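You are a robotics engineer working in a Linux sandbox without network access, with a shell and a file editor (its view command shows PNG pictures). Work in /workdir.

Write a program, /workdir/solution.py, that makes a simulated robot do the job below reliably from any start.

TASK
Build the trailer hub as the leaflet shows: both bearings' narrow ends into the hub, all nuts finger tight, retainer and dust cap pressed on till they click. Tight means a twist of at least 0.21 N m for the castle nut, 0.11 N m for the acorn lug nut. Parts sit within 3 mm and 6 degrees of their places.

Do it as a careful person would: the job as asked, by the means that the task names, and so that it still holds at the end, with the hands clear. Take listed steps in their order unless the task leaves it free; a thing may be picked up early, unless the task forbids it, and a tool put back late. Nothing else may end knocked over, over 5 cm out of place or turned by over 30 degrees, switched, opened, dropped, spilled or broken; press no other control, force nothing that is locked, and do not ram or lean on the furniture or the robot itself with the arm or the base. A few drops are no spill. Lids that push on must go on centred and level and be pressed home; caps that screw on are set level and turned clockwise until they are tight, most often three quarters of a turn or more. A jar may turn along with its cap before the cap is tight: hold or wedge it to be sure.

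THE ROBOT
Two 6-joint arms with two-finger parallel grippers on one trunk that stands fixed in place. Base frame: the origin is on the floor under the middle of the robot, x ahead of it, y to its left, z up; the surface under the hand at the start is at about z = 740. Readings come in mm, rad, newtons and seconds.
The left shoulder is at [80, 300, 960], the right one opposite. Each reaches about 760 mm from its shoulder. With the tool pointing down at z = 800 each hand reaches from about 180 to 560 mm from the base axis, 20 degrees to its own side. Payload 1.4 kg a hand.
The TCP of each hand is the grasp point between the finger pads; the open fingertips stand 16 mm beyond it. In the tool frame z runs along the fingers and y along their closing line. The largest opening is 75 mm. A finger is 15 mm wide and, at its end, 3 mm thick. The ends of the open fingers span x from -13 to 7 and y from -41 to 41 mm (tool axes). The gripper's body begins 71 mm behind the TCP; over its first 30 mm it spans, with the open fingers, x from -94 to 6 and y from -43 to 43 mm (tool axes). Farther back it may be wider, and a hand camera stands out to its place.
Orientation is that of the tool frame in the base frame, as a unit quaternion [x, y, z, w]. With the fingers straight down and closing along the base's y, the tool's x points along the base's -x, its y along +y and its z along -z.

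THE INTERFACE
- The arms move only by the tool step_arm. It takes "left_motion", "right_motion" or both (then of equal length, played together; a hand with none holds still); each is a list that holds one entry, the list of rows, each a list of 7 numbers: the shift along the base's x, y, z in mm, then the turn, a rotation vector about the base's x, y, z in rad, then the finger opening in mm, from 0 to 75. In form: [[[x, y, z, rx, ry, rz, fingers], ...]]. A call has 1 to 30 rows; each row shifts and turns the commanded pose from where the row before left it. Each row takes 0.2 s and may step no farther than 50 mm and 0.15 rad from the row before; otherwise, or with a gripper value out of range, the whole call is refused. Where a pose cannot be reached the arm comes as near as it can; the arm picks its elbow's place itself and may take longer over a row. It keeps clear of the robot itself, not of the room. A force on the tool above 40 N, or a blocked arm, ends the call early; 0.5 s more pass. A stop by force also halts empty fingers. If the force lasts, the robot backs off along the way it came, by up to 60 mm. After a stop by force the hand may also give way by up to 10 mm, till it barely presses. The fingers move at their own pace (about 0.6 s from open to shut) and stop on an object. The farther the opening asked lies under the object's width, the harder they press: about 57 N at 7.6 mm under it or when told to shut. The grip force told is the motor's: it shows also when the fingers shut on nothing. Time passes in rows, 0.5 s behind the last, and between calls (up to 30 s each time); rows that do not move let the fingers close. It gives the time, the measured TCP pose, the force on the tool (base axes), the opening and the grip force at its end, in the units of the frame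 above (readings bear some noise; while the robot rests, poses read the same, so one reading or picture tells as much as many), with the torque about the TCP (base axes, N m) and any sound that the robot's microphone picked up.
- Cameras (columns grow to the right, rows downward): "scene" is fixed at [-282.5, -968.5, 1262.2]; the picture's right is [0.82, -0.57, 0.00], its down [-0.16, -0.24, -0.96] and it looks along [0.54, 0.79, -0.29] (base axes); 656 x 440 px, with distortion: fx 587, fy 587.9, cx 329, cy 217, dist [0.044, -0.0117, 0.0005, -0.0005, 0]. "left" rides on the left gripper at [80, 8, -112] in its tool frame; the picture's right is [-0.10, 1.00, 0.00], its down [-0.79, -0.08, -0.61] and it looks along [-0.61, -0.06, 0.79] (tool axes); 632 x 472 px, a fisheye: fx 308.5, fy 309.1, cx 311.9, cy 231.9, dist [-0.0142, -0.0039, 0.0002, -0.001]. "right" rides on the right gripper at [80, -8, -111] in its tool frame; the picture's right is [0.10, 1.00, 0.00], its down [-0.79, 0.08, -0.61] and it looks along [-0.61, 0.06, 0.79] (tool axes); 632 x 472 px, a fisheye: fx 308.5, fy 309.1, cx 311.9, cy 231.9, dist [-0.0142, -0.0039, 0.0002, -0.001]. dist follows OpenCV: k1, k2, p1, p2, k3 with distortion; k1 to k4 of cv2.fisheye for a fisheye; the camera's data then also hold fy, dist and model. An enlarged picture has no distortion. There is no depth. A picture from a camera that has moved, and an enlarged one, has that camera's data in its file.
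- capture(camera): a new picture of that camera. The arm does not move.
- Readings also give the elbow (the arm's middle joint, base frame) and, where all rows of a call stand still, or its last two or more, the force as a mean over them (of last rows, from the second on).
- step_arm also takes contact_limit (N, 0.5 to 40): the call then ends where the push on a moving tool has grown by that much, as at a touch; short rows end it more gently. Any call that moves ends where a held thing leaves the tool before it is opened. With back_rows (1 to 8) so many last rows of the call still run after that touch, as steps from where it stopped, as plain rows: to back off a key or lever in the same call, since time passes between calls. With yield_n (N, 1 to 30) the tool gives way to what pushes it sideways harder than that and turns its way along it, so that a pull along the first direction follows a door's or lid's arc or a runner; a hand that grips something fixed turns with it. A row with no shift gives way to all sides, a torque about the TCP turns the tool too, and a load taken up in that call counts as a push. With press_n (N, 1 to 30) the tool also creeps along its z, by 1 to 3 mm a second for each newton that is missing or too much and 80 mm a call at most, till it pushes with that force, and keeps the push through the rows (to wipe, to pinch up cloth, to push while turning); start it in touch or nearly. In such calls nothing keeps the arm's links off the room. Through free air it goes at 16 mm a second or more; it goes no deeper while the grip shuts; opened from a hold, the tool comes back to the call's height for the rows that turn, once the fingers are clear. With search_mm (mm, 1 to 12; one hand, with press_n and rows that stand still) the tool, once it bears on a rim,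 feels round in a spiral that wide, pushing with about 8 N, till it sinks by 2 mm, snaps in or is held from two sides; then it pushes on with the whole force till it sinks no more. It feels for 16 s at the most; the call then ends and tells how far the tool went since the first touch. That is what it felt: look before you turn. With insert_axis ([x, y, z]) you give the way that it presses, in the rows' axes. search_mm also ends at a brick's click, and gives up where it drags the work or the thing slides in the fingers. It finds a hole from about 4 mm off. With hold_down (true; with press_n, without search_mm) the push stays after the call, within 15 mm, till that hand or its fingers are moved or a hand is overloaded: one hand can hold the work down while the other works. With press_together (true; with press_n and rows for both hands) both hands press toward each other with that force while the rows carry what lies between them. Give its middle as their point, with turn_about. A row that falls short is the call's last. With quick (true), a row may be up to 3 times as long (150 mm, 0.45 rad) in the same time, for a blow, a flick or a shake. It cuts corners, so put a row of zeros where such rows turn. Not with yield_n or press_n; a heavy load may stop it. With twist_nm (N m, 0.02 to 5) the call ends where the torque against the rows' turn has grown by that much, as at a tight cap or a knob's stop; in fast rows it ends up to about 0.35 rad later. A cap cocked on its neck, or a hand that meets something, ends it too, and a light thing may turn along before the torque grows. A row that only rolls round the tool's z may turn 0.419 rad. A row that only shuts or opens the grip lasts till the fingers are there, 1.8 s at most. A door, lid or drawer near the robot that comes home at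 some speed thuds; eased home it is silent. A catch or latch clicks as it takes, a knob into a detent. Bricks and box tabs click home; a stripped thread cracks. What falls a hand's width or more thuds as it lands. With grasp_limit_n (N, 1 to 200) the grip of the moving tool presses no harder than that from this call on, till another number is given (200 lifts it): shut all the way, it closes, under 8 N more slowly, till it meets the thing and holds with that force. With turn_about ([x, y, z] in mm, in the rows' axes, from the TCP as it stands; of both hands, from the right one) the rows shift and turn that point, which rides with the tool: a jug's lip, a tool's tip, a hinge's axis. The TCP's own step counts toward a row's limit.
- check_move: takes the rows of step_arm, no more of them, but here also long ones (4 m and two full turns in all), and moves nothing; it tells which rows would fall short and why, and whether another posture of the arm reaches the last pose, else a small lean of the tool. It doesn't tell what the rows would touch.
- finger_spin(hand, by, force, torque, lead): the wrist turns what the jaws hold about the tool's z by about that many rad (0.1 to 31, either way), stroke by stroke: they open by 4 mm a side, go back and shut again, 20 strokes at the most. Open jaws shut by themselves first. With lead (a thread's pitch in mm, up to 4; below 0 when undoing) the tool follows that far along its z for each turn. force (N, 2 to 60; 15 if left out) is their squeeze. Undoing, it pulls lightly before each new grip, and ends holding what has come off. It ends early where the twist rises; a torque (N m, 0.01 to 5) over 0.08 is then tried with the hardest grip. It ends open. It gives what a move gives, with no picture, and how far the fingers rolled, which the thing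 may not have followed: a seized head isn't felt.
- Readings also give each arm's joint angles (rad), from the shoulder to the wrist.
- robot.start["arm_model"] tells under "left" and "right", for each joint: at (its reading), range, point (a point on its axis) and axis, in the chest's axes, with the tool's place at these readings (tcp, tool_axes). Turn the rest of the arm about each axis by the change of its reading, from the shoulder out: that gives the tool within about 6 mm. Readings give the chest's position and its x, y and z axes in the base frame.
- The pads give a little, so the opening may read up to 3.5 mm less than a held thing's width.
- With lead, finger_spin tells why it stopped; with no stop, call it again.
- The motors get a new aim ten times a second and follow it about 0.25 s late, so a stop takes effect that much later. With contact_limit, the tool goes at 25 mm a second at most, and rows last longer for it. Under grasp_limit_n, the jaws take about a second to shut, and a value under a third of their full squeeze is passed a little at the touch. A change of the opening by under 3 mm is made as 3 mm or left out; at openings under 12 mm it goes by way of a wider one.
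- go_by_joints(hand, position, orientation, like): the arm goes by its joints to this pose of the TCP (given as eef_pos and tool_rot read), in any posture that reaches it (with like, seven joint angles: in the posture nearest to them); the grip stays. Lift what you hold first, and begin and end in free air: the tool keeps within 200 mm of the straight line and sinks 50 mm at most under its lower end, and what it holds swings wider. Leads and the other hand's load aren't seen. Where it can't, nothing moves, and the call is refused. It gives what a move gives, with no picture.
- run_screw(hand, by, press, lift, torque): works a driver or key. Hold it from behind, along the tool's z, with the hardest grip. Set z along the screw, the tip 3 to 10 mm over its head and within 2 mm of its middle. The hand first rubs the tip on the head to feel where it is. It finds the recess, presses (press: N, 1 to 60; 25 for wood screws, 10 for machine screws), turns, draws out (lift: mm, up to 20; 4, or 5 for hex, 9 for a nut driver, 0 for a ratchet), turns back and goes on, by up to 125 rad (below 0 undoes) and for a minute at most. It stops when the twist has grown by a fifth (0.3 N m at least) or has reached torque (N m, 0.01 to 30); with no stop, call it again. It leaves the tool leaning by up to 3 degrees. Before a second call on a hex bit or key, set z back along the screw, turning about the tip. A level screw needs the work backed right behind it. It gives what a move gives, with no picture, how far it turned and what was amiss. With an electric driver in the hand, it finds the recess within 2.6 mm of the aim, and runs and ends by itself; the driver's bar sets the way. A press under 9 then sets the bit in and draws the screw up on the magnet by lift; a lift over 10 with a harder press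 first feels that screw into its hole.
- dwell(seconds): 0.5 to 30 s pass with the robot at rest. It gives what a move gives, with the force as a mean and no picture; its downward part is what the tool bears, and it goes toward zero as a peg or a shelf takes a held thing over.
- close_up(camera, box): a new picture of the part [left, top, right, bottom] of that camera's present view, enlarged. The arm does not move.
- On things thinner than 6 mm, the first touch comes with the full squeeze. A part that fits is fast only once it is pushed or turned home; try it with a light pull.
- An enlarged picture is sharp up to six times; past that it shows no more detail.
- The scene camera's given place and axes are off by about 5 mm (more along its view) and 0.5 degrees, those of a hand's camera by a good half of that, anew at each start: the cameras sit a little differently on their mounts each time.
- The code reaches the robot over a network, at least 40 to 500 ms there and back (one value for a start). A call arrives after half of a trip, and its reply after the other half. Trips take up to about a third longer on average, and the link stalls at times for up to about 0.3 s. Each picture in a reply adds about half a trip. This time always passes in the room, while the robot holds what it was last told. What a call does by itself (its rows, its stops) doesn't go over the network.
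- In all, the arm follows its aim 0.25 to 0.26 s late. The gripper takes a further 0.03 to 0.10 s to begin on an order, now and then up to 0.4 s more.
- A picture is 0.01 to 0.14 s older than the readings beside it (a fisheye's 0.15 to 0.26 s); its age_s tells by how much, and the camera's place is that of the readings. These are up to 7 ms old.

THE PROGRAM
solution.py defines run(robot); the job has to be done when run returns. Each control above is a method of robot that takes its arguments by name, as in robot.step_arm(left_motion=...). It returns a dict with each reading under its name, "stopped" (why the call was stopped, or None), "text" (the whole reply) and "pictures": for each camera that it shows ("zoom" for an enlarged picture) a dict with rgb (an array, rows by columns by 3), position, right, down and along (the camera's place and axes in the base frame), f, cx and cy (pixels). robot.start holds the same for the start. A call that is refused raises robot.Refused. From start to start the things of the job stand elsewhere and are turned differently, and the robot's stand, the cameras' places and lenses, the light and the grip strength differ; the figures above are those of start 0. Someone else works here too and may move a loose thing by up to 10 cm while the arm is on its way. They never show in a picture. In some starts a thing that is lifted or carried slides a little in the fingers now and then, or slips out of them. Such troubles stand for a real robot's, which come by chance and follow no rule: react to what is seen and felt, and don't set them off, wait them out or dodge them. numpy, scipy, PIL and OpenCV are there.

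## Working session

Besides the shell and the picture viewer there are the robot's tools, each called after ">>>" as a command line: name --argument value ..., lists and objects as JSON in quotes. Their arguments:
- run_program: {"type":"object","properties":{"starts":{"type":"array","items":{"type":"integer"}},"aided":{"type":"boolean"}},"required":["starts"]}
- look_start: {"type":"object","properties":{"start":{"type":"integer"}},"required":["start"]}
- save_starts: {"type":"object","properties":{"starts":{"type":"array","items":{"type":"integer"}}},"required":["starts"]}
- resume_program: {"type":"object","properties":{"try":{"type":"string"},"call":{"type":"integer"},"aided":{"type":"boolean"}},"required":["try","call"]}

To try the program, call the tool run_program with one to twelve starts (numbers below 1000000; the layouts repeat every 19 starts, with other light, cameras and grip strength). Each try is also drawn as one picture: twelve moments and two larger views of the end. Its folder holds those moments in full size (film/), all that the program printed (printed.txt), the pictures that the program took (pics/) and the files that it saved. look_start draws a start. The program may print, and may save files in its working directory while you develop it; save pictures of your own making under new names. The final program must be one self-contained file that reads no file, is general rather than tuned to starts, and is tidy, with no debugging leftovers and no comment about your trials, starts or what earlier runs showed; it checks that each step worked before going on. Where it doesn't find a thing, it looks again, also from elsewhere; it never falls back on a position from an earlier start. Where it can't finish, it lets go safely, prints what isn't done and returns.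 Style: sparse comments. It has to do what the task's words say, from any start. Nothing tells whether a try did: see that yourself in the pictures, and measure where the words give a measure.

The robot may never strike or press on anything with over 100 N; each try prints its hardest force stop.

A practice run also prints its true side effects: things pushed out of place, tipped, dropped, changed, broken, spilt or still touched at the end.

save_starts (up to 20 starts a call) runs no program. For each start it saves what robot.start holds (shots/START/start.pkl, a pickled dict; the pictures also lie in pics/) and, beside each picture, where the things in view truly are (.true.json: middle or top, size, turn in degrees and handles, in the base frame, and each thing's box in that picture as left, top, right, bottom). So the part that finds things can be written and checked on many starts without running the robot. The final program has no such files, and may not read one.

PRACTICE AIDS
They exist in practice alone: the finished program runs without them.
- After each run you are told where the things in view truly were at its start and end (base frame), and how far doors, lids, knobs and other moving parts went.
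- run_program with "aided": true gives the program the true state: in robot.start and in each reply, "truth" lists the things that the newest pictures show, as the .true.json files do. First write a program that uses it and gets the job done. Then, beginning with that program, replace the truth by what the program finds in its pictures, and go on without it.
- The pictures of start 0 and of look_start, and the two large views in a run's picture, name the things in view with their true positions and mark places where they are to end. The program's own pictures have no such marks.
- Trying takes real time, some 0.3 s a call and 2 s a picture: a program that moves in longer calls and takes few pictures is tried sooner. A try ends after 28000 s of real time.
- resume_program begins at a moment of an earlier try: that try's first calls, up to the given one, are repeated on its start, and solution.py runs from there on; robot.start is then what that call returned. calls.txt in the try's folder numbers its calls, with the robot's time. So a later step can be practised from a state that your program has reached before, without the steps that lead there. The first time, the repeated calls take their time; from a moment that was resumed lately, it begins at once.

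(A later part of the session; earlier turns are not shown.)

```bash
cd /workdir; ls; wc -l src/*.py
```

```text
build.py
dev
lg.sh
m.sh
pics
raw.sh
runs
shots
sk.py
solution.py
src
st.sh
start0
tt.py
    79 src/1_geometry.py
   172 src/2_shapes.py
   156 src/3_pictures.py
   292 src/4_arm.py
   119 src/5_room.py
    96 src/6_job.py
   433 src/6b_survey.py
   341 src/7_skills.py
   377 src/8_fit.py
   274 src/9_run.py
  2339 total
```

```bash
cd /workdir; cat src/1_geometry.py src/4_arm.py
```

```text
"""Builds the trailer hub on its spindle with two arms and their hand cameras."""
import collections
import contextlib
import functools
import itertools
import math
import re

import cv2
import numpy as np
from scipy.optimize import least_squares
from scipy.spatial import ConvexHull
from scipy.spatial.transform import Rotation

cv2.setNumThreads(1)
X, Y, Z = np.eye(3)
DEGREE = np.pi / 180
TABLE = 740.0
from devtools import log, trace  #dev


def unit(v):
    return v / (np.linalg.norm(v, axis=-1, keepdims=True) + 1e-12)


def turn(vector):
    return Rotation.from_rotvec(vector).as_matrix()


def rotvec(matrix):
    return Rotation.from_matrix(matrix).as_rotvec()


def angle(a, b):
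    return float(np.arccos(np.clip(unit(a) @ unit(b), -1, 1)))


def bearing_of(v):
    return math.atan2(v[1], v[0])


def wrapped(a):
    return (a + np.pi) % (2 * np.pi) - np.pi


def swing(a, b):
    """The least turn that takes direction a to direction b."""
    axis = np.cross(a, b)
    if np.linalg.norm(axis) < 1e-9:
        axis = np.cross(a, X if abs(unit(a)[0]) < 0.9 else Y)
    return turn(unit(axis) * angle(a, b))


class Pose:
    def __init__(self, p=(0, 0, 0), R=None):
        self.p = np.array(p, float)
        self.R = np.eye(3) if R is None else np.array(R, float)

    def __matmul__(self, other):
        if isinstance(other, Pose):
            return Pose(self.p + self.R @ other.p, self.R @ other.R)
        return np.asarray(other, float) @ self.R.T + self.p

    @property
    def inv(self):
        return Pose(-self.R.T @ self.p, self.R.T)

    @property
    def axis(self):
        return self.R[:, 2]

    def shifted(self, d):
        return Pose(self.p + d, self.R)

    def turned(self, R, about=None):
        about = self.p if about is None else about
        return Pose(about + R @ (self.p - about), R @ self.R)


# ---------------------------------------------------------------- arms

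DOWN = np.diag([-1.0, 1, -1])
PINCH = np.array([2.0, 0, 11])
LOWEST = np.array([-2.58, -1.53, 0.04, -1.53, 0.04, -2.05])
HIGHEST = np.array([3.01, 2.05, 3.05, 1.53, 3.10, 2.05])
EASY = np.maximum(LOWEST, [-9, -0.65, 0.55, -1.48, 0.3, -9]), np.minimum(HIGHEST, [9, 9, 9, 1.48, 2.84, 9])
STEADY_ELBOW = 0.74
STIFFNESS = np.array([75, 75, 75, 20, 10, 10])
SAG = np.array([0, 2, 3, 0, 0, 0]) / 1000
LINKS = np.array([[0, 0, 0], [20, 0, 0], [0, 0, 264], [245, 0, 60], [74, 0, 0], [0, 0, 0]])
AXES = (2, 1, 1, 1, 2, 0)
HOME = np.array([0, 0.46, 1.63, 1.04, 1.57, 0])
PARKED = np.array([-0.5, -0.35, 1.6, 0.9, 1.57, 0])


class Trouble(Exception):
    """A step did not go as meant and has to be taken up anew."""


def about(axis, a):
    R, i, j = np.zeros(np.shape(a) + (3, 3)), (axis + 1) % 3, (axis + 2) % 3
    R[..., axis, axis], R[..., j, i], R[..., i, j] = 1, np.sin(a), -np.sin(a)
    R[..., i, i] = R[..., j, j] = np.cos(a)
    return R


def shoulder(side):
    return np.array([60, 300 * side, 960.0])


def senses(side):
    return np.array([-side, 1, 1, 1, side, -side])


def frames(side, q):
    """The place and axes of each joint and, last, of the tool; q may hold many postures."""
    turns = (q - np.array([0, 0, 1, 0, 1, 0]) * np.pi / 2) * senses(side)
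    chain = [(shoulder(side), np.eye(3))]
    for k, (link, axis) in enumerate(zip(LINKS, AXES)):
        p, R = chain[-1]
        chain.append((p + R @ link, R @ about(axis, turns[..., k])))
    p, R = chain[-1]
    return chain[1:] + [(p + R @ [166.3, 0, -44], R @ about(1, np.pi / 2))]


def forward(side, q):
    return Pose(*frames(side, q)[-1])


def jacobian(side, q, point):
    joints = frames(side, q)[:6]
    axes = np.array([R[:, axis] * sense for (_, R), axis, sense in zip(joints, AXES, senses(side))])
    return np.hstack([np.cross(axes, point - np.array([p for p, _ in joints])), axes]).T


def friction(side, q):
    """How far each joint lags behind its aim; the more, the more of the gripper's weight it bears."""
    lever = abs(jacobian(side, q, forward(side, q) @ [-40, 0, -100])[2])
    return ([5.3, 0, 12, 9.8, 7.3, 9.4] + lever * [0, 0.054, 0.016, 0.07, 0.3, 0]) / 1000


def inverse(side, pose):
    """The joint angles for a tool pose; out of reach, the elbow's angle falls below its range."""
    w = pose @ [-44, 0, -166.3] - shoulder(side)
    yaw = math.atan2(w[1], w[0])
    M = about(2, -yaw) @ pose.R @ about(1, -np.pi / 2)
    pitch = math.atan2(-M[2, 0], M[0, 0])
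    x, z = math.hypot(w[0], w[1]) - 20 - 74 * math.cos(pitch), w[2] + 74 * math.sin(pitch)
    forearm = math.hypot(245, 60)
    cos = (x * x + z * z - 264 ** 2 - forearm ** 2) / (2 * 264 * forearm)
    bend = math.acos(max(cos, -1)) if cos < 1 else -math.acosh(cos)
    lift = math.atan2(x, z) - math.atan2(forearm * math.sin(bend), 264 + forearm * math.cos(bend))
    elbow = bend + math.atan2(60, 245)
    return np.array([-side * yaw, lift, elbow, pitch - lift - elbow + np.pi / 2,
                     side * math.asin(np.clip(M[1, 0], -1, 1)) + np.pi / 2, -side * math.atan2(-M[1, 2], M[1, 1])])


def ease(q):
    """How far a posture is from the joints' stops, the stretched elbow and the folded wrist."""
    return np.minimum(q - EASY[0], EASY[1] - q).min(-1)


def tool_axes(heading, lean):
    """Pointing down and, by lean, out toward heading; the camera stays behind."""
    return about(2, heading) @ about(1, -lean) @ DOWN


def between(a, b, step=25.0):
    d, r = b.p - a.p, rotvec(b.R @ a.R.T)
    n = int(max(np.linalg.norm(d) / step, np.linalg.norm(r) / 0.12)) + 1
    return [Pose(a.p + t * d, turn(t * r) @ a.R) for t in np.arange(1, n + 1) / n]


def camera_of(data):
    u, _, v = np.linalg.svd(np.array([data["right"], data["down"], data["along"]]).T)
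    return Pose(data["position"], u @ v)


class Hand:
    """One arm with its gripper and camera. Its aims lead the joints by as much as friction holds them back."""

    def __init__(self, robot, name):
        self.robot, self.name, self.side = robot, name, 1 if name == "left" else -1
        self.reply, self.lens = robot.start, robot.start["pictures"][name]
        self.read = np.delete(self.reply[name + "_joint angles"], 2)
        self.offsets, self.local, self.shift = np.zeros(6), np.zeros(6), np.zeros(3)
        self.trail = {1: np.zeros(6), -1: np.zeros(6)}
        self.mount = self.given = forward(self.side, self.read).inv @ camera_of(self.lens)
        self.aim, self.adrift = self.read, True
        self.opening, self.held, self.hold, self.clicked = 75.0, None, None, False

    def forward(self, q):
        return forward(self.side, q).shifted(self.shift)

    def inverse(self, pose):
        return inverse(self.side, pose.shifted(-self.shift))

    def jacobian(self, point):
        return jacobian(self.side, self.q, self.pose @ point - self.shift)

    @property
    def q(self):
        return self.read + self.offsets + self.local

    @property
    def pose(self):
        return self.forward(self.q)

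    @property
    def width(self):
        return self.reply[self.name + "_gripper_width"]

    @property
    def force(self):
        return np.array(self.reply[self.name + "_ft_force"])

    def torque(self, point):
        return self.reply[self.name + "_ft_torque"] + np.cross(self.pose.p - point, self.force) / 1000

    @property
    def part(self):
        return self.pose @ self.hold

    def register(self, seen, known):
        """Bend the joints' offsets, for the work at this spot, so that a point is seen where it is known to be."""
        self.local = self.local + np.linalg.solve(self.jacobian(self.pose.inv @ seen), np.r_[known - seen, 0, 0, 0])

    def balanced(self, q, force=np.zeros(3), point=PINCH):
        """The aim at which the arm rests at a posture with its load, and bears on a point with a force."""
        tool = forward(self.side, q)
        torque = jacobian(self.side, q, tool @ point)[:3].T @ force
        if self.held:
            torque += jacobian(self.side, q, tool @ self.hold @ (self.held.kind.middle * Z))[2] * self.held.kind.weight
        return q - self.offsets - self.local - SAG + torque / 1000 / STIFFNESS

    def call(self, control, **arguments):
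        try:
            self.reply = getattr(self.robot, control)(**arguments)
        except self.robot.Refused as refusal:
            raise Trouble(str(refusal))
        self.read = np.delete(self.reply[self.name + "_joint angles"], 2)
        for sound in re.findall("snap|click|pop", "".join(re.findall("^heard.*", self.reply["text"], re.M))):
            self.clicked = sound != "pop"
        odd = [l for l in self.reply['text'].splitlines() if not l.startswith(('time_s', 'left_', 'right_', 'chest', 'truth', 'left joints allow', 'right joints allow'))]  #dev
        if odd: log('   !', odd)  #dev

    def send(self, aims, **options):
        rows, a, pace = [], forward(self.side, self.aim), 3 if options.get("quick") else 1
        before = self.read  #dev
        for aim in aims:
            b = forward(self.side, aim)
            d, r = b.p - a.p, rotvec(b.R @ a.R.T)
            n = int(max(np.linalg.norm(d) / 49, np.linalg.norm(r) / 0.148) / pace) + 1
            rows += [[*(d / n).tolist(), *(r / n).tolist(), float(self.opening)]] * n
            a = b
        for k in range(0, len(rows), 30):
            self.call("step_arm", **{self.name + "_motion": [rows[k:k + 30]]}, **options)
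            if self.reply["stopped"] or "short" in self.reply["text"]:
                self.aim, self.adrift = self.read, True
                raise Trouble(self.reply["stopped"] or "the arm fell short")
        import devtools; devtools.moved(self, before, aims)  #dev
        self.aim = np.array(aims[-1])

    def anchor(self):
        """In free air, make the commanded pose known again."""
        if self.adrift:
            aim = self.balanced(self.q)
            pose = forward(self.side, aim)
            with contextlib.suppress(Trouble):
                self.call("go_by_joints", hand=self.name, position=pose.p.tolist(),
                          orientation=Rotation.from_matrix(pose.R).as_quat().tolist(), like=np.insert(aim, 2, 0).tolist())
                self.aim, self.adrift = aim, False

    def lead(self, q, way):
        """How far the aims have to lie beyond a posture that each joint nears in a way from -1 to 1."""
        return way * friction(self.side, q) + abs(way) * np.where(way > 0, self.trail[1], self.trail[-1])

    def learn(self, q, way):
        """Note by how much the joints have missed a posture after a move through free air."""
        for sense, trail in self.trail.items():
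            trail += (way == sense) * 0.35 * np.clip(q - self.q, -0.01, 0.01) - (way == -sense) * trail / 2
            trail.clip(-0.02, 0.02, out=trail)

    def follow(self, postures, wait=0, rest=2, force=np.zeros(3), **options):
        last, way, aims = self.q, np.zeros(6), []
        for q in postures:
            moves = abs(q - last) > 0.0015
            way, last = np.where(moves, np.sign(q - last), way), np.where(moves, q, last)
            aims.append(np.clip(self.balanced(q, force) + self.lead(q, way), LOWEST, HIGHEST))
        self.send([self.aim, self.balanced(self.q)][:wait] + aims + aims[-1:] * rest, **options)
        if rest > 1 and not force.any():
            self.learn(postures[-1], way)

    def line(self, goal, step=25.0, **options):
        postures = [self.inverse(pose) for pose in between(self.pose, goal, step)]
        if ease(np.array(postures)).min() < -0.1:
            raise Trouble("out of reach")
        self.follow(postures, **options)

    def settle(self, goal, point=PINCH, weights=(1, 1, 0.5), rounds=5):
        """Trim the pose with as few joints as will do, for each that moves stops a little astray."""
        scale, extra = np.array([*weights, 45, 45, 25]), np.zeros(6)
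        for _ in range(rounds):
            pose = self.pose
            miss = scale * np.r_[goal @ point - pose @ point, rotvec(goal.R @ pose.R.T)]
            J = scale[:, None] * self.jacobian(point)
            best = (miss @ miss - 0.15, np.zeros(6))
            for used in itertools.product((0, 1), repeat=6):
                step = np.linalg.lstsq(J * used, miss, rcond=None)[0]
                scatter = (J * used * (0.0013 + 0.08 * abs(step))) ** 2
                if ease(self.q + step) > min(-0.08, ease(self.q)):
                    best = min(best, (((miss - J @ step) ** 2).sum() + scatter.sum(), step), key=lambda b: b[0])
            step = best[1]
            log('   settle', miss, step * 1e3)  #dev
            if abs(step).max() < 1e-6:
                return
            q = self.q + step
            way = np.sign(step) * (abs(step) > 0.002)
            self.send([self.balanced(q) + extra + self.lead(q, np.tanh(step / 0.002))] * 2)
            extra = np.clip(extra + abs(way) * 0.4 * (q - self.q), -0.012, 0.012)
            self.learn(q, way)

    def push(self, force, point):
        """Bear down on something with a force."""
        give = np.linalg.solve(self.jacobian(point), np.r_[-Z, 0, 0, 0])
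        start, end = self.aim, self.balanced(self.q, -force * Z, point) + friction(self.side, self.q) * np.tanh(give / 0.0007)
        self.send([(start + end) / 2, end, end, end])

    def drift(self, point):
        """How a point of the tool moves, and the tool turns, for each mm that the shoulder alone lowers it."""
        column = self.jacobian(point)[:, 1]
        return column / -column[2]

    def dip(self, depth, point, force=2.0):
        """Go down by the shoulder alone, so that no other joint strays."""
        joint = np.eye(6)[1]
        step = joint * depth / -self.jacobian(point)[2, 1]
        lead = self.lead(self.q, joint) + joint * 0.001
        self.send([self.balanced(self.q + share * step, -force * Z, point) + lead for share in (0.5, 1, 1, 1)])

    def relax(self):
        self.send([self.balanced(self.q)])

    def grip(self, opening, squeeze=200):
        self.opening = float(np.clip(opening, 0, 75))
        self.send([self.aim] * 3, grasp_limit_n=squeeze)

    @property
    def eye(self):
        return self.pose @ self.mount

    def look(self, *spots):
        """A picture: the whole view, or enlarged to take in the spots (point, radius)."""
        if spots:
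            view, corners = Picture(self.lens, self.eye), []
            for point, radius in spots:
                half = view.f[0] * radius / np.linalg.norm(point - view.pose.p)
                corners += [view.project(point) + half, view.project(point) - half]
            size = np.array(view.rgb.shape[1::-1])
            low = np.clip(np.min(corners, 0), 0, size - 60)
            box = [*low, *np.clip(np.max(corners, 0), low + 60, size)]
        if spots and max(box[2] - box[0], box[3] - box[1]) < 380:
            reply = self.robot.close_up(camera=self.name, box=[int(b) for b in box])
        else:
            reply = self.robot.capture(camera=self.name)
        data = reply["pictures"].get("zoom") or reply["pictures"][self.name]
        self.read = inverse(self.side, camera_of(data) @ self.given.inv)
        import devtools; devtools.keep(dict(data=data, side=self.side, read=self.read, offsets=self.offsets + self.local, shift=self.shift, hold=self.held and (self.hold.p, self.hold.R), mount=(self.mount.p, self.mount.R), width=self.width, truth=reply.get('truth'), t=self.reply['time_s'])); self.truth = reply.get('truth')  #dev
        return Picture(data, self.eye)
```

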